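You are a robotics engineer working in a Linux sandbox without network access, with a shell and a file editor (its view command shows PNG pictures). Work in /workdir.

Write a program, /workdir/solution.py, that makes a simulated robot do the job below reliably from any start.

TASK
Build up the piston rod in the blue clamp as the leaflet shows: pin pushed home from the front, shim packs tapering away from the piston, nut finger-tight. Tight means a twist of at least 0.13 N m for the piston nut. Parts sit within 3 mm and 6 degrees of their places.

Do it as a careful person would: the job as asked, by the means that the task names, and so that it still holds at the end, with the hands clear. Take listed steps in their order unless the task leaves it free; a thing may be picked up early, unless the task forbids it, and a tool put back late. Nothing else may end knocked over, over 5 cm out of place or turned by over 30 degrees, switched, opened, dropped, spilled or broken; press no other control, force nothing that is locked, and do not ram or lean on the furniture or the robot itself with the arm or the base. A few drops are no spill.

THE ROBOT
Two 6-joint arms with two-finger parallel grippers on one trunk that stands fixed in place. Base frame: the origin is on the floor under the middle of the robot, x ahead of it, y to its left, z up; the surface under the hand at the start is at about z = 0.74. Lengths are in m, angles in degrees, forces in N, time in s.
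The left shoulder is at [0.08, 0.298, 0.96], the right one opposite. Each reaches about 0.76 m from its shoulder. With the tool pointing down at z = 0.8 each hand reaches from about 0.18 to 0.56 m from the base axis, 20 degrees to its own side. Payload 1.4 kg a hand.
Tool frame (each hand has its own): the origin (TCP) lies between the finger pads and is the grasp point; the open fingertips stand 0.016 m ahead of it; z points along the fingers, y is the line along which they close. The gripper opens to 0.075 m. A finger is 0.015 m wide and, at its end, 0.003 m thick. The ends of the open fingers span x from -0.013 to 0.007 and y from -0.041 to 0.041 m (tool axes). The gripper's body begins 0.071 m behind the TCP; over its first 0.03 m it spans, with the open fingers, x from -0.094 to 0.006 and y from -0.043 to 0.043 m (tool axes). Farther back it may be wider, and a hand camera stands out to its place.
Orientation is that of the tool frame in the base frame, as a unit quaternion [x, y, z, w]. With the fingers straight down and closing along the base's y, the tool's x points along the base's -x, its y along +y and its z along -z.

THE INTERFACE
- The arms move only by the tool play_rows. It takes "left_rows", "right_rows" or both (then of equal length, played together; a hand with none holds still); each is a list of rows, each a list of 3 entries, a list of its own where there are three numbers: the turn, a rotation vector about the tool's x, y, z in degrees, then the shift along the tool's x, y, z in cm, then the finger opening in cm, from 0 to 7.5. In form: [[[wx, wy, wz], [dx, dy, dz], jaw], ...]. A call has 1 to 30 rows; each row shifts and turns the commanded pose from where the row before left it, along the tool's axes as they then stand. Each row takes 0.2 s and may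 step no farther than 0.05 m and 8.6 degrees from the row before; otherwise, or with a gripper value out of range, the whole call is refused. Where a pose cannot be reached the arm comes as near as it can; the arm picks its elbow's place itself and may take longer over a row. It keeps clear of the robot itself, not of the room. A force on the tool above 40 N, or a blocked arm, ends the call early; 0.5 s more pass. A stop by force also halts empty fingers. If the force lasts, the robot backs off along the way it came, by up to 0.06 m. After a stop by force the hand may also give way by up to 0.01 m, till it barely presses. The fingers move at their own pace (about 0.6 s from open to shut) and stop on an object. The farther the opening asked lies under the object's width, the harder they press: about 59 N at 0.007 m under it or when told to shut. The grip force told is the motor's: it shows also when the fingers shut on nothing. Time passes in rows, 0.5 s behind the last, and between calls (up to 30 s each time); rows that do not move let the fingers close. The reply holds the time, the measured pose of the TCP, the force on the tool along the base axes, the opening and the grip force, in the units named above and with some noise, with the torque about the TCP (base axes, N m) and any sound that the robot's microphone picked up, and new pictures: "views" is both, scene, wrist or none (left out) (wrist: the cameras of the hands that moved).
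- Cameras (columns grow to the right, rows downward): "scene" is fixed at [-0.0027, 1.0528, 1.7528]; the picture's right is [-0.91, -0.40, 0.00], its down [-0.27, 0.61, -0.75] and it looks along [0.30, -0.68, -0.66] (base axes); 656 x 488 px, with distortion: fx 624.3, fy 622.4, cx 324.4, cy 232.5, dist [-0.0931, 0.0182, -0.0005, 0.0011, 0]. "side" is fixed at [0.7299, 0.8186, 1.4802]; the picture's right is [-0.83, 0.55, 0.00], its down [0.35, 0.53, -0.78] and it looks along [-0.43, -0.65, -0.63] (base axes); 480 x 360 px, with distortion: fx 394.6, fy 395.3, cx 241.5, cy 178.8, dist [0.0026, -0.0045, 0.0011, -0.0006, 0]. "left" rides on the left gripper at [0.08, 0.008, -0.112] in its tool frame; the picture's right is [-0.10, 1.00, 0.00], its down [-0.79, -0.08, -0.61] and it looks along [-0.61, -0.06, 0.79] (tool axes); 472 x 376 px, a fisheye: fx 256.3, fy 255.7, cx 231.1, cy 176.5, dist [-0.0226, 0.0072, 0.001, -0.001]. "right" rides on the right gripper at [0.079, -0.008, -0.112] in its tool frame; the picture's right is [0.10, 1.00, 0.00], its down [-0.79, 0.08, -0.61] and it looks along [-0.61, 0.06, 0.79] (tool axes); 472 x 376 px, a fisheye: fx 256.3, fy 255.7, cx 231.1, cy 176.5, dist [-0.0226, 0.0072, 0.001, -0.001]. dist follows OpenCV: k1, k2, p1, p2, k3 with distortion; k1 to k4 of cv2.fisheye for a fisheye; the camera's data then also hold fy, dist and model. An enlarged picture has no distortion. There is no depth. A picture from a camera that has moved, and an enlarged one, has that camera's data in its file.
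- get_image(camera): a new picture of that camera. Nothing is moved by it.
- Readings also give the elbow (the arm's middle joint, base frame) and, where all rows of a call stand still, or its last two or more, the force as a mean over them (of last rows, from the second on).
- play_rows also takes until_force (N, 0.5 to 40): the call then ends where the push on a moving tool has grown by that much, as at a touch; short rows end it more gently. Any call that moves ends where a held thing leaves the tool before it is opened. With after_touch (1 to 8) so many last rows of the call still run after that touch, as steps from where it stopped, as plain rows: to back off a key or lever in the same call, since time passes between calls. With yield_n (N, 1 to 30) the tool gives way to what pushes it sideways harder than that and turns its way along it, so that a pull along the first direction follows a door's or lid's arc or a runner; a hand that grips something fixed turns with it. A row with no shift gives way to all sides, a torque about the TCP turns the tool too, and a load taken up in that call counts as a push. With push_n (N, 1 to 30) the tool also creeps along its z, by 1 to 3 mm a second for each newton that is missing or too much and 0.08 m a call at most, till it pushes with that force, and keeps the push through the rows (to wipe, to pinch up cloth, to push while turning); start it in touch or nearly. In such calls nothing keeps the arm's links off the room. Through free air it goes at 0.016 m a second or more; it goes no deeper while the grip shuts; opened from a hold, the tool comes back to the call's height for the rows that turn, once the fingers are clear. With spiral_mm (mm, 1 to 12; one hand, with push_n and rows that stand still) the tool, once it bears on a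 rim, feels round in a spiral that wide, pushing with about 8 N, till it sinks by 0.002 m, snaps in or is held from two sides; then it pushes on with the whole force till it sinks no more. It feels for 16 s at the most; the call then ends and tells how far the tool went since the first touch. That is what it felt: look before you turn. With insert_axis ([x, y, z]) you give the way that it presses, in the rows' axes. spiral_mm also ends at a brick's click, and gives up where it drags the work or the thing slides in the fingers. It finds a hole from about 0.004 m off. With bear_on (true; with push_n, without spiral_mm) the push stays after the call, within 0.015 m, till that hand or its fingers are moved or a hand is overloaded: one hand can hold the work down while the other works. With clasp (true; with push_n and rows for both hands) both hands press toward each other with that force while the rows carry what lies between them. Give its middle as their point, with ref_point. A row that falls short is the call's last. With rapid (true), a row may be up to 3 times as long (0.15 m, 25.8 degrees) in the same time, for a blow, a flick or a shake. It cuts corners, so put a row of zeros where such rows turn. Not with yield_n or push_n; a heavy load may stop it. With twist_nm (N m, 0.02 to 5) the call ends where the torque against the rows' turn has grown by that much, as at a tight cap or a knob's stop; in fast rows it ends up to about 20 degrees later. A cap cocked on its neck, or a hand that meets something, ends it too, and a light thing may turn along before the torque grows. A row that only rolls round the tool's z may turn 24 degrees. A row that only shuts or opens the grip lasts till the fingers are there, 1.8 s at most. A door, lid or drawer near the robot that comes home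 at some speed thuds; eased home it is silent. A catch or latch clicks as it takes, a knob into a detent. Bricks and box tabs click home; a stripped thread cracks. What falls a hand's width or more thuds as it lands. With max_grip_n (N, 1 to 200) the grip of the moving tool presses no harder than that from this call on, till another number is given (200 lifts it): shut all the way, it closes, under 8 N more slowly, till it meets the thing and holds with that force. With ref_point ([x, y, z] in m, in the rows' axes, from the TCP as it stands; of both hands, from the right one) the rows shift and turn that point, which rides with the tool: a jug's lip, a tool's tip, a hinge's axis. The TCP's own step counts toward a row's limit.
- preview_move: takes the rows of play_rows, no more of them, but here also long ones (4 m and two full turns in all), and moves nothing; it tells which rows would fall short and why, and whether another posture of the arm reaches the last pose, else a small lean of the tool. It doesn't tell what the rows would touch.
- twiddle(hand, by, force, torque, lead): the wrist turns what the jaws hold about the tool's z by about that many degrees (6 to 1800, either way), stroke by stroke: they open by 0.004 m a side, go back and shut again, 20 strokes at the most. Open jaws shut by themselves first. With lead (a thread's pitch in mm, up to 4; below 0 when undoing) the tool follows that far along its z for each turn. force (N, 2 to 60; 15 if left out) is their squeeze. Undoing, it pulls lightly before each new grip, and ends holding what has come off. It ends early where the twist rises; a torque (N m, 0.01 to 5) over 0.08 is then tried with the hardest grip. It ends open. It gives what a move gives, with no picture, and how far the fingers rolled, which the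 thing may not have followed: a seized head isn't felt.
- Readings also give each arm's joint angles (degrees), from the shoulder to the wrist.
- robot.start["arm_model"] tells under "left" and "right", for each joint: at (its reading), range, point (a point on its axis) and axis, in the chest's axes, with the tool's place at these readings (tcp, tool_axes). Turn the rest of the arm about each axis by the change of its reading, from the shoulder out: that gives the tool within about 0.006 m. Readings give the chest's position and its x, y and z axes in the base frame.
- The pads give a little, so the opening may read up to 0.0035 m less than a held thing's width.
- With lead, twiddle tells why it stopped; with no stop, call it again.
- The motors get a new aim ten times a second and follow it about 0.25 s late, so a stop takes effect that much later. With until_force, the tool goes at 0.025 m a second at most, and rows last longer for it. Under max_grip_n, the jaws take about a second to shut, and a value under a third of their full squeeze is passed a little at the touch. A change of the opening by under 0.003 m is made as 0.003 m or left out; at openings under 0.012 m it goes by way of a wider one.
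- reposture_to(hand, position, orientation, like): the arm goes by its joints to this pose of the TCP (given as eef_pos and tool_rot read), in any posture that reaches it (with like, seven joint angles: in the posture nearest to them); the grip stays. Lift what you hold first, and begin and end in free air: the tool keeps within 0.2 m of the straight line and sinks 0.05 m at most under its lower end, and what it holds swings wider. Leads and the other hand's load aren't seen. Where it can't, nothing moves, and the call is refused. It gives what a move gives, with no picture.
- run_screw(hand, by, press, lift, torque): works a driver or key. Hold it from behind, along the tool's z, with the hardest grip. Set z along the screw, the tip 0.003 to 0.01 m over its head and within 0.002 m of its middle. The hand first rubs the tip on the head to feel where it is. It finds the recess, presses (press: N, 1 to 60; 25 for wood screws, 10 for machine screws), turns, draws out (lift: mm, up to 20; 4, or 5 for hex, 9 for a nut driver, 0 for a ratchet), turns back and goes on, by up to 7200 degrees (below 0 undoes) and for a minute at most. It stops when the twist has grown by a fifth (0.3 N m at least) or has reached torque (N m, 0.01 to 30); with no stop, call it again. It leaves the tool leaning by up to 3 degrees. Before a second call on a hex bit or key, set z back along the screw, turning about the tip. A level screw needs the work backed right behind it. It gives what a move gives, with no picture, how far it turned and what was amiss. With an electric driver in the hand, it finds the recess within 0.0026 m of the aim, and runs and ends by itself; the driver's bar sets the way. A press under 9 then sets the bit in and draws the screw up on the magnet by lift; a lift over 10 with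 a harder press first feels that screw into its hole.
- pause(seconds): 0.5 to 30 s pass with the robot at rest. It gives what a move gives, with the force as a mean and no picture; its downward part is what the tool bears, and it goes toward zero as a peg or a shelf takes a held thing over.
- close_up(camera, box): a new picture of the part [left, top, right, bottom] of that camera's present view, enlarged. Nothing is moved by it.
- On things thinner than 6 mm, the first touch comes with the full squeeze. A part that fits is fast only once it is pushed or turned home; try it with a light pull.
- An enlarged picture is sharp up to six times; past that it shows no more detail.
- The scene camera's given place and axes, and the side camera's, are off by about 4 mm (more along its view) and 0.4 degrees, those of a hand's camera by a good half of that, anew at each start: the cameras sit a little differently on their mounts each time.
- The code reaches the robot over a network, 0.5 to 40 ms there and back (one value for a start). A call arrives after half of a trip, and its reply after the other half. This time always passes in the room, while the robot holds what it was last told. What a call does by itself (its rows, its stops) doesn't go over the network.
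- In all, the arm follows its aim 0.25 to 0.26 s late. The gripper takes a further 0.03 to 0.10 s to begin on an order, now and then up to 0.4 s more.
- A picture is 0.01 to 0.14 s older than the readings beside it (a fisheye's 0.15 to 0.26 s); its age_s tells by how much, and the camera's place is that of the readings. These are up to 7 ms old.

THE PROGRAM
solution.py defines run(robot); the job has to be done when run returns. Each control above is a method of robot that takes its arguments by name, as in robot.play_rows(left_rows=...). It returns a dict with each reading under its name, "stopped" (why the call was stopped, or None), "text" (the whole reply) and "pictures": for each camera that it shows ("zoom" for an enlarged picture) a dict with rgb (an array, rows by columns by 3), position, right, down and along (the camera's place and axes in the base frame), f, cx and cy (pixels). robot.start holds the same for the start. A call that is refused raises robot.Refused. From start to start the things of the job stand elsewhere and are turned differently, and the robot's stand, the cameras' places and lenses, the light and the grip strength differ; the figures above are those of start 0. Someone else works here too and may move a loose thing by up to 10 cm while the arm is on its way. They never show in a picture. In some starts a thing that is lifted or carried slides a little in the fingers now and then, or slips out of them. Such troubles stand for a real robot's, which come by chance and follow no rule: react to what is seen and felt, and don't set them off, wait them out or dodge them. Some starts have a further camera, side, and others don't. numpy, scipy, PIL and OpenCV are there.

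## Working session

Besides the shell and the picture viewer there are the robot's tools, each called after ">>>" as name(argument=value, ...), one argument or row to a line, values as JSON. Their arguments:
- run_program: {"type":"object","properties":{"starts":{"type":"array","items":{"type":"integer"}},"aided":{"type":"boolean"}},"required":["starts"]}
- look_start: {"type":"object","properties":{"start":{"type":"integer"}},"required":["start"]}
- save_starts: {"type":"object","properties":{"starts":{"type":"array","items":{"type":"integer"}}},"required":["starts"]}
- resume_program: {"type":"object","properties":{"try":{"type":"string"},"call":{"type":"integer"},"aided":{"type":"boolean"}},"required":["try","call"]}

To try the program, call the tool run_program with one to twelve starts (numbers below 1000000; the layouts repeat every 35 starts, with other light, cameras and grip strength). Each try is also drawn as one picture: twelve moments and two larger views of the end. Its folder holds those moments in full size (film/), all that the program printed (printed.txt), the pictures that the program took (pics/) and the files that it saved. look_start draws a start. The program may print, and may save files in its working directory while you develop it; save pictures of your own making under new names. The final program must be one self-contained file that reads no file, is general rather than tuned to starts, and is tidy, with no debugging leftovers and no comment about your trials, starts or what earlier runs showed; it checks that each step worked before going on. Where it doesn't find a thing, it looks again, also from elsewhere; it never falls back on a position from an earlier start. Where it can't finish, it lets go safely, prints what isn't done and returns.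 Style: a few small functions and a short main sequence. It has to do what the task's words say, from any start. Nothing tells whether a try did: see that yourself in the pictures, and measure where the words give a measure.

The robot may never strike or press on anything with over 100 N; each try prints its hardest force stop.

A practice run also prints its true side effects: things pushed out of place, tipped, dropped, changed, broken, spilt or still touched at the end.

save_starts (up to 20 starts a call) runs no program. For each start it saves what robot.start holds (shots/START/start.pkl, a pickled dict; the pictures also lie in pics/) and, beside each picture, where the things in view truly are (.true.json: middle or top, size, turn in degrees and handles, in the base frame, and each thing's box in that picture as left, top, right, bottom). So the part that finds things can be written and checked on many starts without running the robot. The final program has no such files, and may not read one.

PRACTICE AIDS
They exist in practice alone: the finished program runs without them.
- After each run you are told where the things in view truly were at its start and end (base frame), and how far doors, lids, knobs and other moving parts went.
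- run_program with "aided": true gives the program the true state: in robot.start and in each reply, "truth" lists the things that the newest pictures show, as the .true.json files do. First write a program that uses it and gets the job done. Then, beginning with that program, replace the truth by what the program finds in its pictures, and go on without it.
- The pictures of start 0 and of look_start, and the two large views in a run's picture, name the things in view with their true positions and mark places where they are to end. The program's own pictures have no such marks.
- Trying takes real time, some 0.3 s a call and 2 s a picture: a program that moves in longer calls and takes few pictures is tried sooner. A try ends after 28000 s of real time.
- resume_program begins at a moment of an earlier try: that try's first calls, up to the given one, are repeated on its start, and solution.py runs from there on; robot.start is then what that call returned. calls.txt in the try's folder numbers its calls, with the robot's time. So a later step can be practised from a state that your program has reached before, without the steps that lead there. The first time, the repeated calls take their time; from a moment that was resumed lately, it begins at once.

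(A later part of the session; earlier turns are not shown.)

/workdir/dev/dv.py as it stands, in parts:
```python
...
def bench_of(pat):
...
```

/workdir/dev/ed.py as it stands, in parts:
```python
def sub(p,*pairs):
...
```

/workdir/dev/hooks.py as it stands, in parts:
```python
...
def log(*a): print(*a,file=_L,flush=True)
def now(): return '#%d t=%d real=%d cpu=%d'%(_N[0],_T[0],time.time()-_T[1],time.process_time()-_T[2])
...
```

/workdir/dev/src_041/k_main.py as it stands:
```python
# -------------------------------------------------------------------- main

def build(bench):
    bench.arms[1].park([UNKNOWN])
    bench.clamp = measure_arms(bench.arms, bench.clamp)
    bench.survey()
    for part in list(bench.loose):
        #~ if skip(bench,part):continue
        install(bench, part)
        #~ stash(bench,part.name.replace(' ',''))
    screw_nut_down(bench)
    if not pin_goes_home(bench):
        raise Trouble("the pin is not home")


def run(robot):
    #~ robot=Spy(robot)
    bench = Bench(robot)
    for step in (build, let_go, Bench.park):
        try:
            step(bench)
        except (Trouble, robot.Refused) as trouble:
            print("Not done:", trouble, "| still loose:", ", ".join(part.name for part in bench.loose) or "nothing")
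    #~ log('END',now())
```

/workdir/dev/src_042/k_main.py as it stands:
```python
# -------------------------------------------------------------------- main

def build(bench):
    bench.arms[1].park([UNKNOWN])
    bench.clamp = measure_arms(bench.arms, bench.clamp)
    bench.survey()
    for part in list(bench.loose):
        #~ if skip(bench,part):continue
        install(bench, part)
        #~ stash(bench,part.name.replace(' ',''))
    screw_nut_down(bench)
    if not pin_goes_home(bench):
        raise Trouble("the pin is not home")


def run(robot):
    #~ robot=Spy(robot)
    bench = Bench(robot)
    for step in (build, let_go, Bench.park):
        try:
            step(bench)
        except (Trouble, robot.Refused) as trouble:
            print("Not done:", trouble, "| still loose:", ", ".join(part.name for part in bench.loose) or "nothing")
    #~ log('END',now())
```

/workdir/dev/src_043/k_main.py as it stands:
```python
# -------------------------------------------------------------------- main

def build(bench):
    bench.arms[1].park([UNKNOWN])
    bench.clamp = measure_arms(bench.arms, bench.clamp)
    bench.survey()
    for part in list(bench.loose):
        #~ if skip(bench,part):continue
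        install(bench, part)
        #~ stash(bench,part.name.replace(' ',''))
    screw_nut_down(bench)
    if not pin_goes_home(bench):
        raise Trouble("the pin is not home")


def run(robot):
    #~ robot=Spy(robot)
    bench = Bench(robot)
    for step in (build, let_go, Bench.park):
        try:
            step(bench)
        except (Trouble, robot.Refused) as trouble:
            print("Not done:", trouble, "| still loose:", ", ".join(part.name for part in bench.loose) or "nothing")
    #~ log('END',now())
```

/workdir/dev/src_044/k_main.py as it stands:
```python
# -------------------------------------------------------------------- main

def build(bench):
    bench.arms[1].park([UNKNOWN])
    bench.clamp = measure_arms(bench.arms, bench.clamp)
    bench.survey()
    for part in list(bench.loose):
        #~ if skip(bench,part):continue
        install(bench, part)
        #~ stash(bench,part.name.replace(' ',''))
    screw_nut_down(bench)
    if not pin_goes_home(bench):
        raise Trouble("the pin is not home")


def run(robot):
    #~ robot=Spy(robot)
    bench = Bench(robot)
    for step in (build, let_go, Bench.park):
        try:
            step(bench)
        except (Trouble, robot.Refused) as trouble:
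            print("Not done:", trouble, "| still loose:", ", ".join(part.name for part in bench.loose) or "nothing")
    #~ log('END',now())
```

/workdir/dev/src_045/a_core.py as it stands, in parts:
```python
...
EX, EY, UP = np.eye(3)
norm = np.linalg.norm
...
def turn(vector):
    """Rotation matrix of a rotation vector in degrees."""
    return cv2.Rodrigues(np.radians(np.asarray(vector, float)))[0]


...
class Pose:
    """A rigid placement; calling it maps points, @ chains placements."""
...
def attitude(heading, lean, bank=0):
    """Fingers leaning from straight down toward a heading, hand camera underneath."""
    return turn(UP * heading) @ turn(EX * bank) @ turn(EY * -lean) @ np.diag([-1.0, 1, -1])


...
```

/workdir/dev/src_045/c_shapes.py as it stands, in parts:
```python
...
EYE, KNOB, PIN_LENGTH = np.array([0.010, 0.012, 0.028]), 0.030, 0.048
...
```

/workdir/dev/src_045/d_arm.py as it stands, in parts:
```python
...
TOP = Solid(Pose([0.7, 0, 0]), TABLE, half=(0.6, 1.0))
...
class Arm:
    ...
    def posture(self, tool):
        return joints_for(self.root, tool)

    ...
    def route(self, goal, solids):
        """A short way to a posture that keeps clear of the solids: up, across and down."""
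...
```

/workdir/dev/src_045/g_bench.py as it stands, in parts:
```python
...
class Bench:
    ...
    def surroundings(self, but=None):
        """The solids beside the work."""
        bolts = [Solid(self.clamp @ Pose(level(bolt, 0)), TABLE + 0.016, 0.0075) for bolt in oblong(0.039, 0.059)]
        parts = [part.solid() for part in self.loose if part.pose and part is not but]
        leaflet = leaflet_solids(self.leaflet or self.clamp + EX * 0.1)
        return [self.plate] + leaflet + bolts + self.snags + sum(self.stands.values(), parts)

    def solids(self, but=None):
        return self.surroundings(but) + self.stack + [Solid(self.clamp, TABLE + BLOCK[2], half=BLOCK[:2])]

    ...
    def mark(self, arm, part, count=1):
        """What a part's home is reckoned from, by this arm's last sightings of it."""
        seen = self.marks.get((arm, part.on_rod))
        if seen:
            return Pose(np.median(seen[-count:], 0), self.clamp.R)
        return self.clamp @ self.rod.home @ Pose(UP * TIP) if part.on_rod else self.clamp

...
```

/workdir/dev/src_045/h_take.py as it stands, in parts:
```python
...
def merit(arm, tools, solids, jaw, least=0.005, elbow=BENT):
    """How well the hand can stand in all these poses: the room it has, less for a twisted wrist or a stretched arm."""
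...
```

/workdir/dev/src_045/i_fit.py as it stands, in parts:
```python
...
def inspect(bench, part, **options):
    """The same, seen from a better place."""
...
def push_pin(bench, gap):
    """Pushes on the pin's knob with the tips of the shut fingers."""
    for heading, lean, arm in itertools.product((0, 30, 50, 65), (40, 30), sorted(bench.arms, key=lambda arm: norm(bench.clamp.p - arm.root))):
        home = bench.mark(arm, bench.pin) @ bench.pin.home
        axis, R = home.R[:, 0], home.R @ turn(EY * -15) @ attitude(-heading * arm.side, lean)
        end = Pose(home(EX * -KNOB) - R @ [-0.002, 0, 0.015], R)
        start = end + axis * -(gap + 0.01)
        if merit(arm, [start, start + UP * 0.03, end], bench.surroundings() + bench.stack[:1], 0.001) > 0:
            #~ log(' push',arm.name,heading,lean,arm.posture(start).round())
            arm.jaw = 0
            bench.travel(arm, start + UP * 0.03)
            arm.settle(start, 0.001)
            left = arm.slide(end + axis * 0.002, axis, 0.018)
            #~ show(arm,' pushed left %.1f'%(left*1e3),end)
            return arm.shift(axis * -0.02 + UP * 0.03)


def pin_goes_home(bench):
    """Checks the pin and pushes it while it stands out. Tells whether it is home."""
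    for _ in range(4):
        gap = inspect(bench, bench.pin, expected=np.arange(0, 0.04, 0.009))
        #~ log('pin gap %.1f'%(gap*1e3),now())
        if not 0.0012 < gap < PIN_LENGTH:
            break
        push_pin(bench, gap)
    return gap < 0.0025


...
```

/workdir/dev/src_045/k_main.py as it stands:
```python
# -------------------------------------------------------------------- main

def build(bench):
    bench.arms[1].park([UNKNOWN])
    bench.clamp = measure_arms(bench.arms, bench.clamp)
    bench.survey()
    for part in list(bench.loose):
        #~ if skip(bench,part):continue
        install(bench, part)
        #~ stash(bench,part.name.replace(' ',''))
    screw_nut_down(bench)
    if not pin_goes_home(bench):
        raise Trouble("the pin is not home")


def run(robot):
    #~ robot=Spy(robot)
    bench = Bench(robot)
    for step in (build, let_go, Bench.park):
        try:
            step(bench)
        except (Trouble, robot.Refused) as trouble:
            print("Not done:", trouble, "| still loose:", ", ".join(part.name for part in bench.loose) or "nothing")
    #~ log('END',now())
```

View /workdir/tmp/a.jpg

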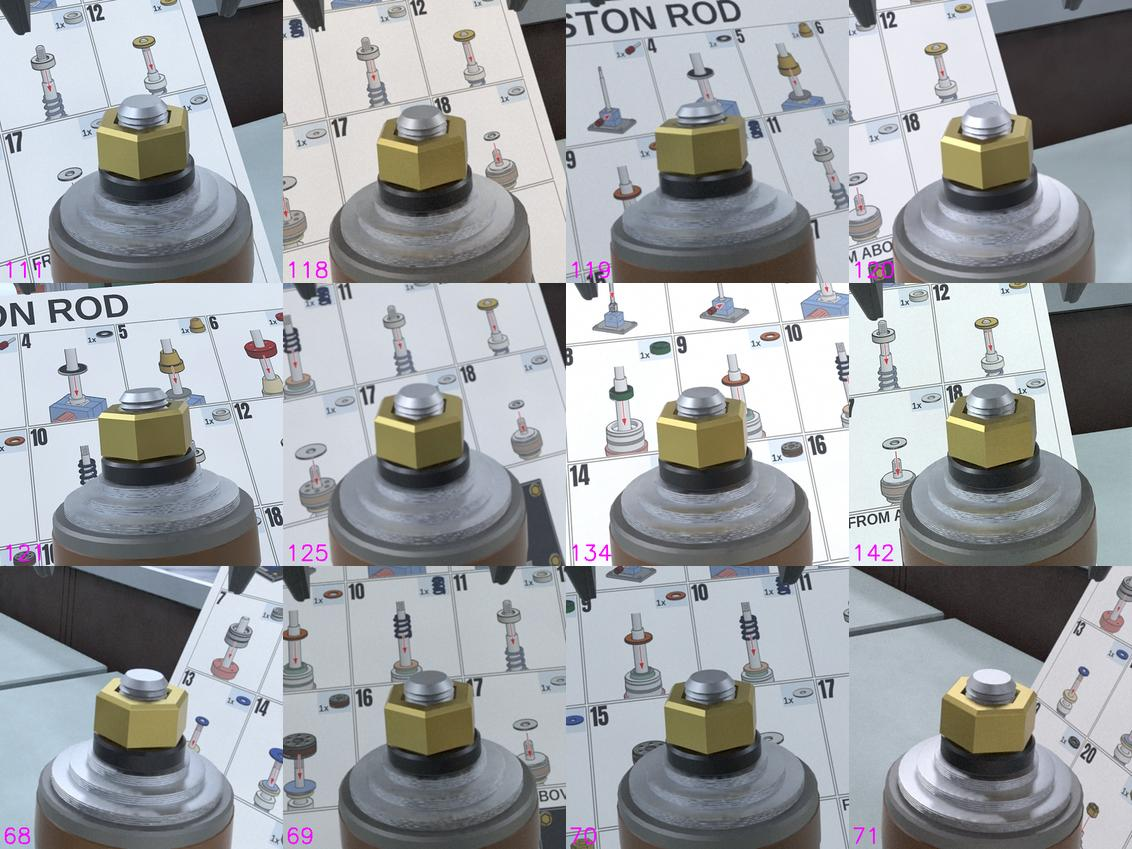

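View /workdir/runs/045_start68/film.png

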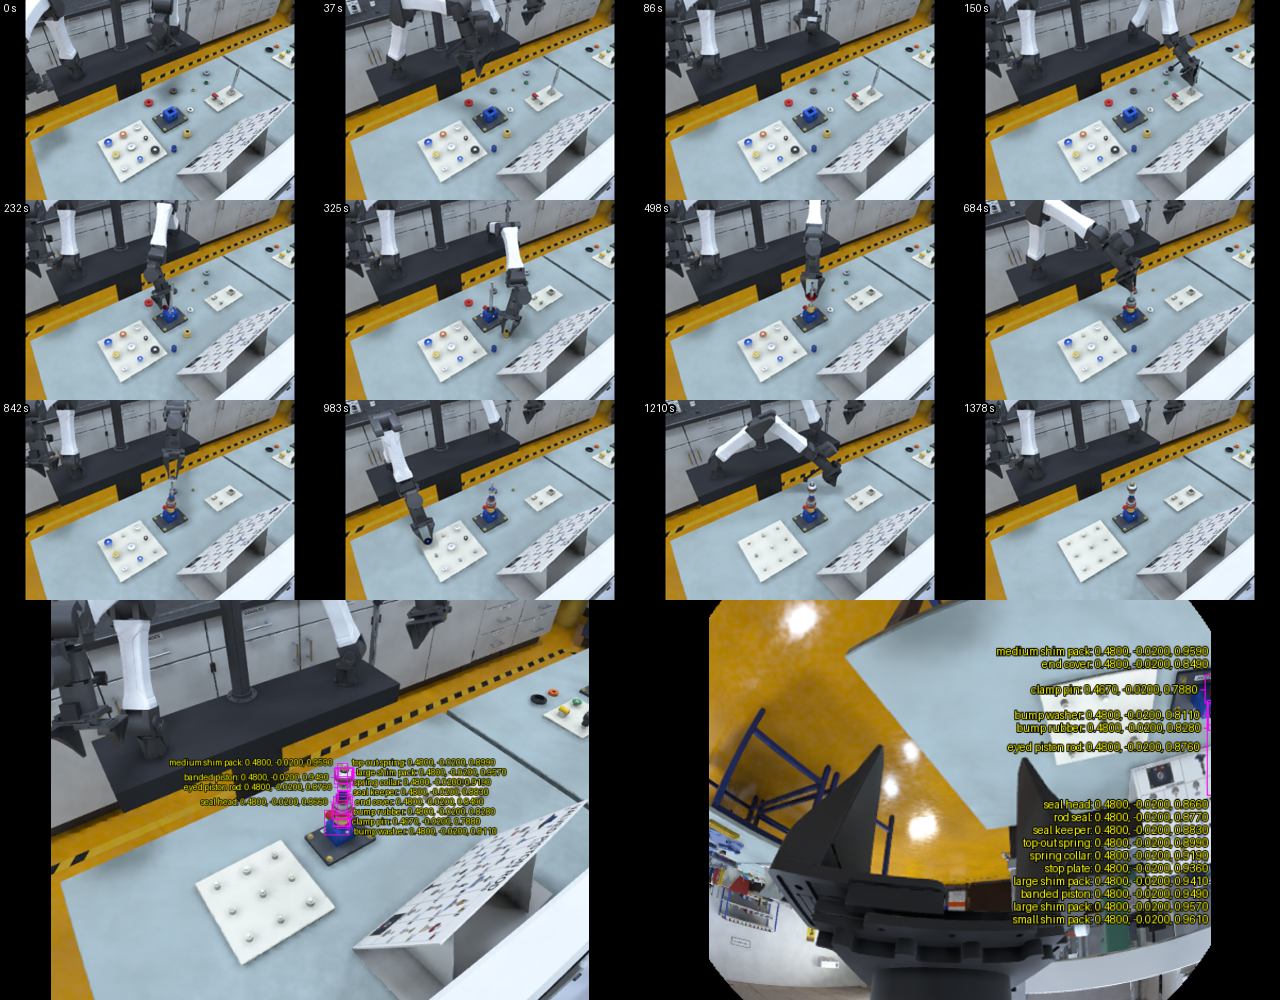

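```bash
cd /workdir; grep -l -E 'CRASH|Refused|refused' runs/03[6-9]*/log.txt runs/04*/log.txt runs/03[6-9]*/printed.txt runs/04*/printed.txt 2>/dev/null; tail -12 dev/hooks.py; cd dev; cat > /tmp/e1.py <<'E'
from ed import sub
sub('i_fit.py',('''    """Checks the pin and pushes it while it stands out. Tells whether it is home."""
    for _ in range(4):
        gap = inspect(bench, bench.pin, expected=np.arange(0, 0.04, 0.009))
        #~ log('pin gap %.1f'%(gap*1e3),now())
        if not 0.0012 < gap < PIN_LENGTH:
            break
        push_pin(bench, gap)
''','''    """Pushes the pin once, and again while it is seen to stand out. Tells whether it is home."""
    for pushes in range(4):
        gap = inspect(bench, bench.pin, expected=np.arange(0, 0.04, 0.009))
        #~ log('pin gap %.1f'%(gap*1e3),now())
        if gap > PIN_LENGTH or (pushes and gap < 0.0012):
            break
        push_pin(bench, max(gap, 0))
'''),("bench.surroundings() + bench.stack[:1], 0.001)","bench.surroundings() + bench.stack[:1] + bench.stack[2:], 0.001)"))
E
python3 - < /tmp/e1.py
cat > t_push.py <<'E'
from dv import *
for f in sorted(glob.glob('/workdir/runs/045_start*/state_nut.pk')):
    b=bench_of(f[len('/workdir/runs/'):]);out=None
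    for heading, lean, arm in itertools.product((0, 30, 50, 65), (40, 30), sorted(b.arms, key=lambda arm: norm(b.clamp.p - arm.root))):
        home = b.mark(arm, b.pin) @ b.pin.home
        axis, R = home.R[:, 0], home.R @ turn(EY * -15) @ attitude(-heading * arm.side, lean)
        end = Pose(home(EX * -KNOB) - R @ [-0.002, 0, 0.015], R)
        start = end + axis * -(0.01)
        m=merit(arm, [start, start + UP * 0.03, end], b.surroundings() + b.stack[:1]+b.stack[2:], 0.001)
        if m>0:
            t=time.time();w=arm.route(arm.posture(start+UP*.03),b.solids()+[TOP]);out=(heading,lean,arm.name,round(m,4),len(w),round(time.time()-t,1));break
    print(f.split('/')[-2],b.clamp.p[:2].round(2),out)
E
python3 t_push.py
```

```text
    return b
_play=Arm.play;_V=open('verbose.txt','a')
def _play2(self,poses,**o):
    a=self.read.p;c=self.aim.p;r=_play(self,poses,**o)
    print('#%d'%_N[0],self.name[0],TAG[0],'cmd',((poses[-1].p-c)*1e3).round(1),'went',((self.read.p-a)*1e3).round(1),'lead',((self.aim.p-self.read.p)*1e3).round(1),'F',self.force,'w',self.width,self.robot.last[self.name+'_grasp_force'],'T',self.torque,file=_V,flush=True)
    return r
Arm.play=_play2
import traceback
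_run=run
def run(robot):
    try:_run(robot)
    except Exception:log('CRASH',traceback.format_exc())
045_start111 [0.38 0.03] (50, 40, 'left', np.float64(0.0315), 3, 4.5)
045_start118 [0.43 0.08] (0, 40, 'left', np.float64(0.0343), 3, 0.1)
045_start119 [0.54 0.03] (0, 40, 'left', np.float64(0.0348), 3, 0.1)
045_start120 [0.37 0.08] (50, 40, 'left', np.float64(0.0353), 3, 1.5)
045_start121 [0.54 0.08] (0, 40, 'left', np.float64(0.0356), 3, 0.1)
045_start125 [0.38 0.08] (50, 40, 'left', np.float64(0.038), 3, 1.7)
045_start134 [0.53 0.13] (0, 40, 'left', np.float64(0.0363), 3, 0.1)
045_start142 [0.52 0.14] (0, 40, 'left', np.float64(0.0362), 4, 0.1)
045_start68 [ 0.49 -0.02] (0, 40, 'right', np.float64(0.0342), 3, 0.1)
045_start69 [0.48 0.13] (0, 40, 'left', np.float64(0.0358), 4, 0.1)
045_start70 [0.49 0.09] (0, 40, 'left', np.float64(0.0349), 4, 0.2)
045_start71 [ 0.43 -0.07] (0, 40, 'right', np.float64(0.034), 4, 0.1)
```

```bash
cd /workdir/dev; cat > /tmp/e1.py <<'E'
from ed import sub
sub('k_main.py',('''        except (Trouble, robot.Refused) as trouble:
''','''        except Exception as trouble:
            #~ isinstance(trouble,Trouble) or log('CRASH',traceback.format_exc())
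'''))
E
python3 - < /tmp/e1.py; sed -i 's/^COUNT,P_DROP,P_PIN,P_ROD,P_SLIDE=.*/COUNT,P_DROP,P_PIN,P_ROD,P_SLIDE=6,1.,.35,.35,.15/; s/^LIMIT=.*/LIMIT=3000/' z5.py; cd ..; python3 dev/build.py z5.py
```

```text
(no output)
```

>>> run_program(
  starts=[200,201,202,203,204,205,206,207,208,209,213,214],
  aided=true,
)

```text
start 200: the program ran to its end; ended at 1679 s after 824 calls; force stops 0; side effects: none; picture: runs/046_start200/film.png
truly, at the start (base frame, m): eyed piston rod middle [0.551, 0.404, 0.852], turned -76.0 degrees; clamp pin middle [0.576, 0.307, 0.772], turned -76.0 degrees; bump washer middle [0.504, -0.105, 0.763], turned -114.0 degrees; bump rubber middle [0.523, 0.601, 0.755], turned 153.0 degrees; end cover middle [0.626, 0.018, 0.746], turned 166.0 degrees; seal head middle [0.373, 0.196, 0.751], turned -117.0 degrees; rod seal middle [0.353, 0.44, 0.744], turned 163.0 degrees; seal keeper middle [0.343, -0.113, 0.763], turned -114.0 degrees; top-out spring middle [0.369, 0.045, 0.755], turned -6.0 degrees; spring collar middle [0.457, 0.523, 0.744], turned 23.0 degrees; stop plate middle [0.38, -0.208, 0.764], turned -114.0 degrees; small shim pack middle [0.475, -0.171, 0.763], turned -114.0 degrees; large shim pack middle [0.314, -0.178, 0.763], turned -114.0 degrees; banded piston middle [0.437, 0.316, 0.747], turned -170.0 degrees; large shim pack middle [0.409, -0.142, 0.763], turned -114.0 degrees; medium shim pack middle [0.372, -0.047, 0.763], turned -114.0 degrees
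truly, at the end (base frame, m): eyed piston rod middle [0.48, 0.13, 0.876], turned -90.0 degrees; clamp pin middle [0.469, 0.13, 0.788], turned -90.0 degrees; bump washer middle [0.504, -0.105, 0.763], turned -114.0 degrees; bump rubber middle [0.937, 0.737, 0.742], turned 154.0 degrees; end cover middle [0.626, 0.018, 0.746], turned 166.0 degrees; seal head middle [0.373, 0.196, 0.751], turned -117.0 degrees; rod seal middle [0.353, 0.44, 0.744], turned 163.0 degrees; seal keeper middle [0.343, -0.113, 0.763], turned -114.0 degrees; top-out spring middle [0.369, 0.045, 0.755], turned -6.0 degrees; spring collar middle [0.457, 0.523, 0.744], turned 23.0 degrees; stop plate middle [0.38, -0.208, 0.764], turned -114.0 degrees; small shim pack middle [0.475, -0.171, 0.763], turned -114.0 degrees; large shim pack middle [0.314, -0.178, 0.763], turned -114.0 degrees; banded piston middle [0.437, 0.316, 0.747], turned -170.0 degrees; large shim pack middle [0.409, -0.142, 0.763], turned -114.0 degrees; medium shim pack middle [0.372, -0.047, 0.763], turned -114.0 degrees

start 201: the program ran to its end; ended at 1482 s after 1106 calls; force stops 0; side effects: none; picture: runs/046_start201/film.png
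truly, at the start (base frame, m): eyed piston rod middle [0.572, 0.405, 0.852], turned -100.0 degrees; clamp pin middle [0.556, 0.306, 0.772], turned -100.0 degrees; bump washer middle [0.535, -0.112, 0.763], turned -98.0 degrees; bump rubber middle [0.33, 0.438, 0.755], turned -144.0 degrees; end cover middle [0.328, 0.077, 0.746], turned 42.0 degrees; seal head middle [0.377, 0.191, 0.751], turned 151.0 degrees; rod seal middle [0.587, 0.033, 0.744], turned -89.0 degrees; seal keeper middle [0.382, -0.162, 0.763], turned -98.0 degrees; top-out spring middle [0.628, 0.015, 0.755], turned -180.0 degrees; spring collar middle [0.476, 0.516, 0.744], turned 32.0 degrees; stop plate middle [0.443, -0.244, 0.764], turned -98.0 degrees; small shim pack middle [0.525, -0.183, 0.763], turned -98.0 degrees; large shim pack middle [0.372, -0.233, 0.763], turned -98.0 degrees; banded piston middle [0.403, 0.292, 0.747], turned -25.0 degrees; large shim pack middle [0.453, -0.173, 0.763], turned -98.0 degrees; medium shim pack middle [0.393, -0.091, 0.763], turned -98.0 degrees
truly, at the end (base frame, m): eyed piston rod middle [0.48, 0.08, 0.876], turned -90.0 degrees; clamp pin middle [0.469, 0.08, 0.788], turned 89.0 degrees; bump washer middle [0.48, 0.08, 0.811], turned -114.0 degrees; bump rubber middle [0.48, 0.08, 0.828], turned -146.0 degrees; end cover middle [0.327, 0.077, 0.746], turned 43.0 degrees; seal head middle [0.377, 0.192, 0.751], turned 151.0 degrees; rod seal middle [0.587, 0.033, 0.744], turned -89.0 degrees; seal keeper middle [0.379, -0.158, 0.763], turned -97.0 degrees; top-out spring middle [0.48, 0.08, 0.858], turned 136.0 degrees; spring collar middle [0.476, 0.516, 0.744], turned 32.0 degrees; stop plate middle [0.442, -0.238, 0.764], turned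 -97.0 degrees; small shim pack middle [0.521, -0.175, 0.763], turned -97.0 degrees; large shim pack middle [0.37, -0.23, 0.763], turned -97.0 degrees; banded piston middle [0.48, 0.08, 0.941], turned -12.0 degrees; large shim pack middle [0.45, -0.167, 0.763], turned -97.0 degrees; medium shim pack middle [0.387, -0.087, 0.763], turned -97.0 degrees

start 202: the program ran to its end; ended at 1716 s after 781 calls; force stops 0; side effects: vr head on the floor; picture: runs/046_start202/film.png
truly, at the start (base frame, m): eyed piston rod middle [0.585, 0.378, 0.852], turned -106.0 degrees; clamp pin middle [0.559, 0.281, 0.772], turned -106.0 degrees; bump washer middle [0.6, -0.179, 0.763], turned -113.0 degrees; bump rubber middle [0.3, 0.416, 0.755], turned 109.0 degrees; end cover middle [0.3, -0.113, 0.746], turned -33.0 degrees; seal head middle [0.437, 0.19, 0.751], turned -4.0 degrees; rod seal middle [0.349, 0.103, 0.744], turned -18.0 degrees; seal keeper middle [0.44, -0.19, 0.763], turned -113.0 degrees; top-out spring middle [0.326, 0.487, 0.755], turned 60.0 degrees; spring collar middle [0.307, 0.162, 0.744], turned 58.0 degrees; stop plate middle [0.478, -0.284, 0.764], turned -113.0 degrees; small shim pack middle [0.572, -0.245, 0.763], turned -113.0 degrees; large shim pack middle [0.412, -0.256, 0.763], turned -113.0 degrees; banded piston middle [0.331, 0.244, 0.747], turned -120.0 degrees; large shim pack middle [0.506, -0.218, 0.763], turned -113.0 degrees; medium shim pack middle [0.467, -0.123, 0.763], turned -113.0 degrees
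truly, at the end (base frame, m): eyed piston rod middle [0.48, 0.03, 0.876], turned -89.0 degrees; clamp pin middle [0.469, 0.03, 0.788], turned -90.0 degrees; bump washer middle [0.6, -0.179, 0.763], turned -113.0 degrees; bump rubber middle [0.3, 0.416, 0.755], turned 109.0 degrees; end cover middle [0.3, -0.113, 0.746], turned -33.0 degrees; seal head middle [0.219, 0.734, 0.011], turned 66.0 degrees; rod seal middle [0.349, 0.103, 0.744], turned -18.0 degrees; seal keeper middle [0.44, -0.19, 0.763], turned -113.0 degrees; top-out spring middle [0.326, 0.487, 0.755], turned 60.0 degrees; spring collar middle [0.307, 0.162, 0.744], turned 58.0 degrees; stop plate middle [0.478, -0.284, 0.764], turned -113.0 degrees; small shim pack middle [0.572, -0.245, 0.763], turned -113.0 degrees; large shim pack middle [0.412, -0.256, 0.763], turned -113.0 degrees; banded piston middle [0.331, 0.244, 0.747], turned -120.0 degrees; large shim pack middle [0.506, -0.218, 0.763], turned -113.0 degrees; medium shim pack middle [0.467, -0.123, 0.763], turned -113.0 degrees

start 203: the program ran to its end; ended at 1391 s after 771 calls; force stops 0; side effects: vr bump on the floor; picture: runs/046_start203/film.png
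truly, at the start (base frame, m): eyed piston rod middle [0.545, 0.37, 0.852], turned -106.0 degrees; clamp pin middle [0.519, 0.273, 0.772], turned -106.0 degrees; bump washer middle [0.523, -0.131, 0.763], turned -85.0 degrees; bump rubber middle [0.596, 0.143, 0.755], turned 120.0 degrees; end cover middle [0.295, 0.047, 0.746], turned 1.0 degrees; seal head middle [0.28, 0.284, 0.751], turned 40.0 degrees; rod seal middle [0.419, 0.401, 0.744], turned 144.0 degrees; seal keeper middle [0.386, -0.215, 0.763], turned -85.0 degrees; top-out spring middle [0.286, 0.109, 0.755], turned 135.0 degrees; spring collar middle [0.489, 0.141, 0.744], turned -157.0 degrees; stop plate middle [0.464, -0.281, 0.764], turned -85.0 degrees; small shim pack middle [0.529, -0.203, 0.763], turned -85.0 degrees; large shim pack middle [0.392, -0.287, 0.763], turned -85.0 degrees; banded piston middle [0.356, 0.233, 0.747], turned -110.0 degrees; large shim pack middle [0.458, -0.209, 0.763], turned -85.0 degrees; medium shim pack middle [0.38, -0.144, 0.763], turned -85.0 degrees
truly, at the end (base frame, m): eyed piston rod middle [0.48, 0.03, 0.876], turned -90.0 degrees; clamp pin middle [0.469, 0.03, 0.788], turned -91.0 degrees; bump washer middle [0.523, -0.131, 0.763], turned -85.0 degrees; bump rubber middle [0.283, 0.152, 0.015], turned -49.0 degrees; end cover middle [0.295, 0.047, 0.746], turned 1.0 degrees; seal head middle [0.28, 0.284, 0.751], turned 40.0 degrees; rod seal middle [0.419, 0.401, 0.744], turned 144.0 degrees; seal keeper middle [0.386, -0.215, 0.763], turned -85.0 degrees; top-out spring middle [0.286, 0.109, 0.755], turned 135.0 degrees; spring collar middle [0.489, 0.141, 0.744], turned -157.0 degrees; stop plate middle [0.464, -0.281, 0.764], turned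 -85.0 degrees; small shim pack middle [0.529, -0.203, 0.763], turned -85.0 degrees; large shim pack middle [0.392, -0.287, 0.763], turned -85.0 degrees; banded piston middle [0.356, 0.233, 0.747], turned -110.0 degrees; large shim pack middle [0.458, -0.209, 0.763], turned -85.0 degrees; medium shim pack middle [0.38, -0.144, 0.763], turned -85.0 degrees

start 204: the program ran to its end; ended at 2509 s after 1269 calls; force stops 0; side effects: vr head on the floor; picture: runs/046_start204/film.png
truly, at the start (base frame, m): eyed piston rod middle [0.594, 0.456, 0.852], turned -98.0 degrees; clamp pin middle [0.582, 0.357, 0.772], turned -98.0 degrees; bump washer middle [0.555, 0.007, 0.763], turned -83.0 degrees; bump rubber middle [0.441, 0.49, 0.755], turned -92.0 degrees; end cover middle [0.331, 0.561, 0.746], turned -161.0 degrees; seal head middle [0.413, 0.264, 0.751], turned 135.0 degrees; rod seal middle [0.484, 0.302, 0.744], turned 23.0 degrees; seal keeper middle [0.422, -0.083, 0.763], turned -83.0 degrees; top-out spring middle [0.61, 0.204, 0.755], turned 76.0 degrees; spring collar middle [0.332, 0.479, 0.744], turned 119.0 degrees; stop plate middle [0.502, -0.145, 0.764], turned -83.0 degrees; small shim pack middle [0.564, -0.064, 0.763], turned -83.0 degrees; large shim pack middle [0.431, -0.154, 0.763], turned -83.0 degrees; banded piston middle [0.344, 0.365, 0.747], turned -97.0 degrees; large shim pack middle [0.493, -0.074, 0.763], turned -83.0 degrees; medium shim pack middle [0.412, -0.012, 0.763], turned -83.0 degrees
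truly, at the end (base frame, m): eyed piston rod middle [0.53, 0.13, 0.876], turned -90.0 degrees; clamp pin middle [0.518, 0.13, 0.788], turned -95.0 degrees; bump washer middle [0.555, 0.007, 0.763], turned -83.0 degrees; bump rubber middle [0.53, 0.13, 0.825], turned 166.0 degrees; end cover middle [0.53, 0.13, 0.846], turned 160.0 degrees; seal head middle [-0.219, 0.199, 0.011], turned 114.0 degrees; rod seal middle [0.484, 0.304, 0.744], turned 24.0 degrees; seal keeper middle [0.422, -0.083, 0.763], turned -83.0 degrees; top-out spring middle [0.61, 0.204, 0.755], turned 76.0 degrees; spring collar middle [0.332, 0.479, 0.744], turned 119.0 degrees; stop plate middle [0.502, -0.145, 0.764], turned -83.0 degrees; small shim pack middle [0.564, -0.064, 0.763], turned -83.0 degrees; large shim pack middle [0.431, -0.154, 0.763], turned -83.0 degrees; banded piston middle [0.344, 0.365, 0.747], turned -97.0 degrees; large shim pack middle [0.493, -0.074, 0.763], turned -83.0 degrees; medium shim pack middle [0.412, -0.012, 0.763], turned -83.0 degrees

start 205: the program ran to its end; ended at 1591 s after 1147 calls; force stops 0; side effects: none; picture: runs/046_start205/film.png
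truly, at the start (base frame, m): eyed piston rod middle [0.59, 0.45, 0.852], turned -90.0 degrees; clamp pin middle [0.591, 0.35, 0.772], turned -90.0 degrees; bump washer middle [0.566, -0.07, 0.763], turned -75.0 degrees; bump rubber middle [0.341, 0.206, 0.755], turned 55.0 degrees; end cover middle [0.317, 0.359, 0.746], turned 74.0 degrees; seal head middle [0.502, 0.509, 0.751], turned -178.0 degrees; rod seal middle [0.424, 0.286, 0.744], turned -125.0 degrees; seal keeper middle [0.446, -0.178, 0.763], turned -75.0 degrees; top-out spring middle [0.603, 0.233, 0.755], turned -40.0 degrees; spring collar middle [0.63, 0.542, 0.744], turned -144.0 degrees; stop plate middle [0.535, -0.228, 0.764], turned -75.0 degrees; small shim pack middle [0.585, -0.14, 0.763], turned -75.0 degrees; large shim pack middle [0.465, -0.247, 0.763], turned -75.0 degrees; banded piston middle [0.429, 0.347, 0.747], turned -117.0 degrees; large shim pack middle [0.516, -0.159, 0.763], turned -75.0 degrees; medium shim pack middle [0.427, -0.108, 0.763], turned -75.0 degrees
truly, at the end (base frame, m): eyed piston rod middle [0.53, 0.13, 0.876], turned -90.0 degrees; clamp pin middle [0.519, 0.13, 0.788], turned 90.0 degrees; bump washer middle [0.566, -0.07, 0.763], turned -75.0 degrees; bump rubber middle [0.341, 0.206, 0.755], turned 55.0 degrees; end cover middle [0.53, 0.13, 0.816], turned 10.0 degrees; seal head middle [0.502, 0.509, 0.751], turned -178.0 degrees; rod seal middle [0.424, 0.286, 0.744], turned -125.0 degrees; seal keeper middle [0.446, -0.178, 0.763], turned -75.0 degrees; top-out spring middle [0.603, 0.233, 0.755], turned -40.0 degrees; spring collar middle [0.53, 0.13, 0.826], turned 22.0 degrees; stop plate middle [0.534, -0.228, 0.764], turned -75.0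 degrees; small shim pack middle [0.592, -0.051, 0.751], turned -66.0 degrees; large shim pack middle [0.465, -0.247, 0.763], turned -75.0 degrees; banded piston middle [0.53, 0.13, 0.941], turned -95.0 degrees; large shim pack middle [0.515, -0.158, 0.763], turned -75.0 degrees; medium shim pack middle [0.53, 0.13, 0.949], turned -177.0 degrees

start 206: the program ran to its end; ended at 1500 s after 1109 calls; force stops 0; side effects: none; picture: runs/046_start206/film.png
truly, at the start (base frame, m): eyed piston rod middle [0.497, 0.303, 0.852], turned -73.0 degrees; clamp pin middle [0.526, 0.207, 0.772], turned -73.0 degrees; bump washer middle [0.501, -0.26, 0.763], turned -100.0 degrees; bump rubber middle [0.277, 0.27, 0.755], turned -166.0 degrees; end cover middle [0.526, -0.145, 0.746], turned 179.0 degrees; seal head middle [0.385, 0.448, 0.751], turned -65.0 degrees; rod seal middle [0.271, 0.039, 0.744], turned -80.0 degrees; seal keeper middle [0.346, -0.306, 0.763], turned -100.0 degrees; top-out spring middle [0.301, -0.107, 0.755], turned 60.0 degrees; spring collar middle [0.291, 0.125, 0.744], turned -68.0 degrees; stop plate middle [0.405, -0.389, 0.764], turned -100.0 degrees; small shim pack middle [0.488, -0.331, 0.763], turned -100.0 degrees; large shim pack middle [0.334, -0.377, 0.763], turned -100.0 degrees; banded piston middle [0.268, 0.184, 0.747], turned -83.0 degrees; large shim pack middle [0.417, -0.318, 0.763], turned -100.0 degrees; medium shim pack middle [0.359, -0.235, 0.763], turned -100.0 degrees
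truly, at the end (base frame, m): eyed piston rod middle [0.43, -0.02, 0.876], turned -90.0 degrees; clamp pin middle [0.418, -0.02, 0.788], turned 91.0 degrees; bump washer middle [0.5, -0.26, 0.763], turned -100.0 degrees; bump rubber middle [0.43, -0.02, 0.825], turned -20.0 degrees; end cover middle [0.43, -0.02, 0.846], turned -152.0 degrees; seal head middle [0.385, 0.448, 0.751], turned -65.0 degrees; rod seal middle [0.271, 0.039, 0.744], turned -80.0 degrees; seal keeper middle [0.43, -0.02, 0.853], turned -63.0 degrees; top-out spring middle [0.43, -0.021, 0.87], turned 37.0 degrees; spring collar middle [0.293, 0.125, 0.744], turned -68.0 degrees; stop plate middle [0.405, -0.389, 0.764], turned -100.0 degrees; small shim pack middle [0.488, -0.331, 0.763], turned -100.0 degrees; large shim pack middle [0.334, -0.377, 0.763], turned -100.0 degrees; banded piston middle [0.268, 0.184, 0.747], turned -84.0 degrees; large shim pack middle [0.417, -0.318, 0.763], turned -100.0 degrees; medium shim pack middle [0.359, -0.235, 0.763], turned -100.0 degrees

start 207: the program ran to its end; ended at 1679 s after 1268 calls; force stops 0; side effects: none; picture: runs/046_start207/film.png
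truly, at the start (base frame, m): eyed piston rod middle [0.438, 0.318, 0.852], turned -69.0 degrees; clamp pin middle [0.475, 0.225, 0.772], turned -69.0 degrees; bump washer middle [0.434, -0.154, 0.763], turned -82.0 degrees; bump rubber middle [0.61, 0.279, 0.755], turned -16.0 degrees; end cover middle [0.248, 0.231, 0.746], turned -21.0 degrees; seal head middle [0.403, 0.463, 0.751], turned -111.0 degrees; rod seal middle [0.522, -0.034, 0.744], turned -55.0 degrees; seal keeper middle [0.302, -0.245, 0.763], turned -82.0 degrees; top-out spring middle [0.336, 0.025, 0.755], turned -6.0 degrees; spring collar middle [0.304, 0.39, 0.744], turned -9.0 degrees; stop plate middle [0.384, -0.306, 0.764], turned -82.0 degrees; small shim pack middle [0.445, -0.225, 0.763], turned -82.0 degrees; large shim pack middle [0.312, -0.316, 0.763], turned -82.0 degrees; banded piston middle [0.32, 0.214, 0.747], turned -86.0 degrees; large shim pack middle [0.373, -0.235, 0.763], turned -82.0 degrees; medium shim pack middle [0.292, -0.174, 0.763], turned -82.0 degrees
truly, at the end (base frame, m): eyed piston rod middle [0.43, 0.03, 0.876], turned 90.0 degrees; clamp pin middle [0.418, 0.03, 0.788], turned -96.0 degrees; bump washer middle [0.43, 0.03, 0.811], turned -56.0 degrees; bump rubber middle [0.61, 0.279, 0.755], turned -16.0 degrees; end cover middle [0.328, -0.071, 0.746], turned -15.0 degrees; seal head middle [0.403, 0.463, 0.751], turned -111.0 degrees; rod seal middle [0.522, -0.034, 0.744], turned -55.0 degrees; seal keeper middle [0.43, 0.03, 0.814], turned 32.0 degrees; top-out spring middle [0.28, 0.089, 0.755], turned -34.0 degrees; spring collar middle [0.304, 0.39, 0.744], turned -9.0 degrees; stop plate middle [0.384, -0.306, 0.764], turned -82.0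 degrees; small shim pack middle [0.445, -0.225, 0.763], turned -82.0 degrees; large shim pack middle [0.312, -0.316, 0.763], turned -82.0 degrees; banded piston middle [0.32, 0.214, 0.747], turned -86.0 degrees; large shim pack middle [0.374, -0.235, 0.763], turned -82.0 degrees; medium shim pack middle [0.292, -0.174, 0.763], turned -82.0 degrees

start 208: the program ran to its end; ended at 1952 s after 1017 calls; force stops 0; side effects: none; picture: runs/046_start208/film.png
truly, at the start (base frame, m): eyed piston rod middle [0.523, 0.347, 0.852], turned -89.0 degrees; clamp pin middle [0.526, 0.247, 0.772], turned -89.0 degrees; bump washer middle [0.589, -0.177, 0.763], turned -89.0 degrees; bump rubber middle [0.594, -0.011, 0.755], turned 156.0 degrees; end cover middle [0.334, -0.049, 0.746], turned 157.0 degrees; seal head middle [0.32, 0.36, 0.751], turned -14.0 degrees; rod seal middle [0.379, 0.305, 0.744], turned 4.0 degrees; seal keeper middle [0.446, -0.251, 0.763], turned -89.0 degrees; top-out spring middle [0.625, -0.106, 0.755], turned 90.0 degrees; spring collar middle [0.488, 0.097, 0.744], turned 123.0 degrees; stop plate middle [0.519, -0.322, 0.764], turned -89.0 degrees; small shim pack middle [0.59, -0.249, 0.763], turned -89.0 degrees; large shim pack middle [0.447, -0.323, 0.763], turned -89.0 degrees; banded piston middle [0.334, 0.108, 0.747], turned 176.0 degrees; large shim pack middle [0.518, -0.25, 0.763], turned -89.0 degrees; medium shim pack middle [0.445, -0.179, 0.763], turned -89.0 degrees
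truly, at the end (base frame, m): eyed piston rod middle [0.48, -0.02, 0.876], turned -90.0 degrees; clamp pin middle [0.469, -0.02, 0.788], turned -89.0 degrees; bump washer middle [0.589, -0.177, 0.763], turned -89.0 degrees; bump rubber middle [0.688, -0.019, 0.763], turned 134.0 degrees; end cover middle [0.334, -0.049, 0.746], turned 157.0 degrees; seal head middle [0.32, 0.36, 0.751], turned -14.0 degrees; rod seal middle [0.379, 0.305, 0.744], turned 4.0 degrees; seal keeper middle [0.446, -0.251, 0.763], turned -89.0 degrees; top-out spring middle [0.625, -0.106, 0.755], turned 90.0 degrees; spring collar middle [0.492, 0.115, 0.744], turned 137.0 degrees; stop plate middle [0.519, -0.322, 0.764], turned -89.0 degrees; small shim pack middle [0.59, -0.249, 0.763], turned -89.0 degrees; large shim pack middle [0.447, -0.323, 0.763], turned -89.0 degrees; banded piston middle [0.334, 0.108, 0.747], turned 176.0 degrees; large shim pack middle [0.518, -0.25, 0.763], turned -89.0 degrees; medium shim pack middle [0.445, -0.179, 0.763], turned -89.0 degrees

start 209: the program ran to its end; ended at 1567 s after 1156 calls; force stops 0; side effects: none; picture: runs/046_start209/film.png
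truly, at the start (base frame, m): eyed piston rod middle [0.561, 0.485, 0.852], turned -105.0 degrees; clamp pin middle [0.536, 0.388, 0.772], turned -105.0 degrees; bump washer middle [0.597, -0.041, 0.763], turned -103.0 degrees; bump rubber middle [0.606, 0.256, 0.755], turned -15.0 degrees; end cover middle [0.374, 0.544, 0.746], turned -122.0 degrees; seal head middle [0.414, 0.417, 0.751], turned 53.0 degrees; rod seal middle [0.379, 0.072, 0.744], turned 35.0 degrees; seal keeper middle [0.44, -0.079, 0.763], turned -103.0 degrees; top-out spring middle [0.328, 0.303, 0.755], turned -56.0 degrees; spring collar middle [0.329, 0.173, 0.744], turned 49.0 degrees; stop plate middle [0.494, -0.165, 0.764], turned -103.0 degrees; small shim pack middle [0.581, -0.112, 0.763], turned -103.0 degrees; large shim pack middle [0.424, -0.149, 0.763], turned -103.0 degrees; banded piston middle [0.34, 0.244, 0.747], turned -96.0 degrees; large shim pack middle [0.511, -0.095, 0.763], turned -103.0 degrees; medium shim pack middle [0.457, -0.009, 0.763], turned -103.0 degrees
truly, at the end (base frame, m): eyed piston rod middle [0.48, 0.13, 0.876], turned -90.0 degrees; clamp pin middle [0.469, 0.13, 0.788], turned -90.0 degrees; bump washer middle [0.597, -0.041, 0.763], turned -103.0 degrees; bump rubber middle [0.48, 0.13, 0.825], turned -158.0 degrees; end cover middle [0.48, 0.13, 0.846], turned 139.0 degrees; seal head middle [0.414, 0.417, 0.751], turned 53.0 degrees; rod seal middle [0.379, 0.072, 0.744], turned 35.0 degrees; seal keeper middle [0.44, -0.078, 0.763], turned -103.0 degrees; top-out spring middle [0.328, 0.303, 0.755], turned -56.0 degrees; spring collar middle [0.329, 0.172, 0.744], turned 47.0 degrees; stop plate middle [0.48, 0.13, 0.936], turned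 -60.0 degrees; small shim pack middle [0.581, -0.111, 0.763], turned -103.0 degrees; large shim pack middle [0.48, 0.13, 0.939], turned -101.0 degrees; banded piston middle [0.48, 0.13, 0.947], turned 150.0 degrees; large shim pack middle [0.51, -0.095, 0.763], turned -103.0 degrees; medium shim pack middle [0.457, -0.008, 0.763], turned -103.0 degrees

start 213: the program ran to its end; ended at 1918 s after 924 calls; force stops 0; side effects: none; picture: runs/046_start213/film.png
truly, at the start (base frame, m): eyed piston rod middle [0.494, 0.343, 0.852], turned -77.0 degrees; clamp pin middle [0.517, 0.246, 0.772], turned -77.0 degrees; bump washer middle [0.575, -0.139, 0.763], turned -96.0 degrees; bump rubber middle [0.333, -0.079, 0.755], turned 69.0 degrees; end cover middle [0.492, 0.139, 0.746], turned -72.0 degrees; seal head middle [0.322, 0.117, 0.751], turned 56.0 degrees; rod seal middle [0.337, 0.047, 0.744], turned -3.0 degrees; seal keeper middle [0.425, -0.196, 0.763], turned -96.0 degrees; top-out spring middle [0.608, 0.239, 0.755], turned -88.0 degrees; spring collar middle [0.32, 0.313, 0.744], turned 179.0 degrees; stop plate middle [0.489, -0.275, 0.764], turned -96.0 degrees; small shim pack middle [0.568, -0.211, 0.763], turned -96.0 degrees; large shim pack middle [0.417, -0.267, 0.763], turned -96.0 degrees; banded piston middle [0.385, 0.276, 0.747], turned 91.0 degrees; large shim pack middle [0.496, -0.203, 0.763], turned -96.0 degrees; medium shim pack middle [0.432, -0.124, 0.763], turned -96.0 degrees
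truly, at the end (base frame, m): eyed piston rod middle [0.48, 0.03, 0.876], turned -90.0 degrees; clamp pin middle [0.469, 0.03, 0.788], turned -89.0 degrees; bump washer middle [0.575, -0.139, 0.763], turned -96.0 degrees; bump rubber middle [0.48, 0.03, 0.825], turned 62.0 degrees; end cover middle [0.492, 0.139, 0.746], turned -72.0 degrees; seal head middle [0.377, 0.071, 0.76], turned 132.0 degrees; rod seal middle [0.337, 0.047, 0.744], turned -3.0 degrees; seal keeper middle [0.425, -0.196, 0.763], turned -96.0 degrees; top-out spring middle [0.608, 0.239, 0.755], turned -88.0 degrees; spring collar middle [0.32, 0.313, 0.744], turned 179.0 degrees; stop plate middle [0.489, -0.275, 0.764], turned -96.0 degrees; small shim pack middle [0.568, -0.211, 0.763], turned -96.0 degrees; large shim pack middle [0.417, -0.267, 0.763], turned -96.0 degrees; banded piston middle [0.385, 0.276, 0.747], turned 91.0 degrees; large shim pack middle [0.496, -0.203, 0.763], turned -96.0 degrees; medium shim pack middle [0.432, -0.124, 0.763], turned -96.0 degrees

start 214: the program ran to its end; ended at 997 s after 810 calls; force stops 0; side effects: none; picture: runs/046_start214/film.png
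truly, at the start (base frame, m): eyed piston rod middle [0.438, 0.285, 0.852], turned -64.0 degrees; clamp pin middle [0.482, 0.196, 0.772], turned -64.0 degrees; bump washer middle [0.471, -0.26, 0.763], turned -94.0 degrees; bump rubber middle [0.284, -0.02, 0.755], turned -143.0 degrees; end cover middle [0.39, -0.164, 0.746], turned -178.0 degrees; seal head middle [0.257, 0.079, 0.751], turned -104.0 degrees; rod seal middle [0.318, -0.075, 0.744], turned -173.0 degrees; seal keeper middle [0.322, -0.322, 0.763], turned -94.0 degrees; top-out spring middle [0.266, 0.159, 0.755], turned -9.0 degrees; spring collar middle [0.247, 0.277, 0.744], turned 176.0 degrees; stop plate middle [0.389, -0.399, 0.764], turned -94.0 degrees; small shim pack middle [0.466, -0.332, 0.763], turned -94.0 degrees; large shim pack middle [0.317, -0.394, 0.763], turned -94.0 degrees; banded piston middle [0.331, 0.157, 0.747], turned -99.0 degrees; large shim pack middle [0.394, -0.327, 0.763], turned -94.0 degrees; medium shim pack middle [0.327, -0.251, 0.763], turned -94.0 degrees
truly, at the end (base frame, m): eyed piston rod middle [0.43, -0.02, 0.876], turned -90.0 degrees; clamp pin middle [0.419, -0.02, 0.788], turned -90.0 degrees; bump washer middle [0.429, -0.02, 0.811], turned -59.0 degrees; bump rubber middle [0.284, -0.02, 0.755], turned -143.0 degrees; end cover middle [0.39, -0.164, 0.746], turned -178.0 degrees; seal head middle [0.257, 0.079, 0.751], turned -104.0 degrees; rod seal middle [0.318, -0.075, 0.744], turned -173.0 degrees; seal keeper middle [0.322, -0.322, 0.763], turned -94.0 degrees; top-out spring middle [0.266, 0.159, 0.755], turned -9.0 degrees; spring collar middle [0.247, 0.277, 0.744], turned 176.0 degrees; stop plate middle [0.43, -0.02, 0.936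], turned -49.0 degrees; small shim pack middle [0.466, -0.332, 0.763], turned -94.0 degrees; large shim pack middle [0.43, -0.02, 0.939], turned -46.0 degrees; banded piston middle [0.331, 0.157, 0.747], turned -99.0 degrees; large shim pack middle [0.394, -0.327, 0.763], turned -94.0 degrees; medium shim pack middle [0.43, -0.02, 0.941], turned -37.0 degrees
```

```bash
cd /workdir; for d in runs/046_start*; do echo "## ${d##*start}: $(awk '/^==/{p=$0; sub(/^== /,"",p); sub(/ #.*/,"",p); last=p} /DROP at/{printf "*"} /^DONE/{printf "%s; ", last} /^(FAILED|CRASH)/{l=$0; sub(/ #.*/,"",l); printf "%s; ", l}' $d/log.txt)"; done
```

```text
## 200: rod 0; pin 0; *FAILED bump rubber: it was not found; 
## 201: rod 0; *pin 1; *bump washer 2; *bump rubber 1; *spring 1; *piston 1; *nut washer 1; 
## 202: rod 0; pin 0; *FAILED seal head: it was not found; 
## 203: rod 0; *pin 1; *FAILED bump rubber: it was not found; 
## 204: rod 0; *pin 1; *bump rubber 1; *end cover 1; *FAILED seal head: it was not found; 
## 205: rod 0; *pin 1; *end cover 1; *spring collar 1; *FAILED small blue shims: it is no longer where it was; *piston 1; *medium silver shims 1; 
## 206: rod 0; *pin 1; *bump rubber 2; *end cover 1; *seal keeper 1; *spring 2; 
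## 207: *rod 1; *pin 1; *bump washer 1; *FAILED end cover: it is no longer where it was; *seal keeper 3; 
## 208: *rod 1; *pin 1; *FAILED bump rubber: it was not found; 
## 209: rod 0; *pin 1; *bump rubber 3; *end cover 1; *stop plate 1; *large blue shims 1; *piston 1; 
## 213: rod 0; pin 0; *bump rubber 1; *FAILED seal head: it was not found; 
## 214: rod 0; pin 0; *bump washer 1; *stop plate 1; *large blue shims 1; *medium silver shims 1; nut 0; 
```

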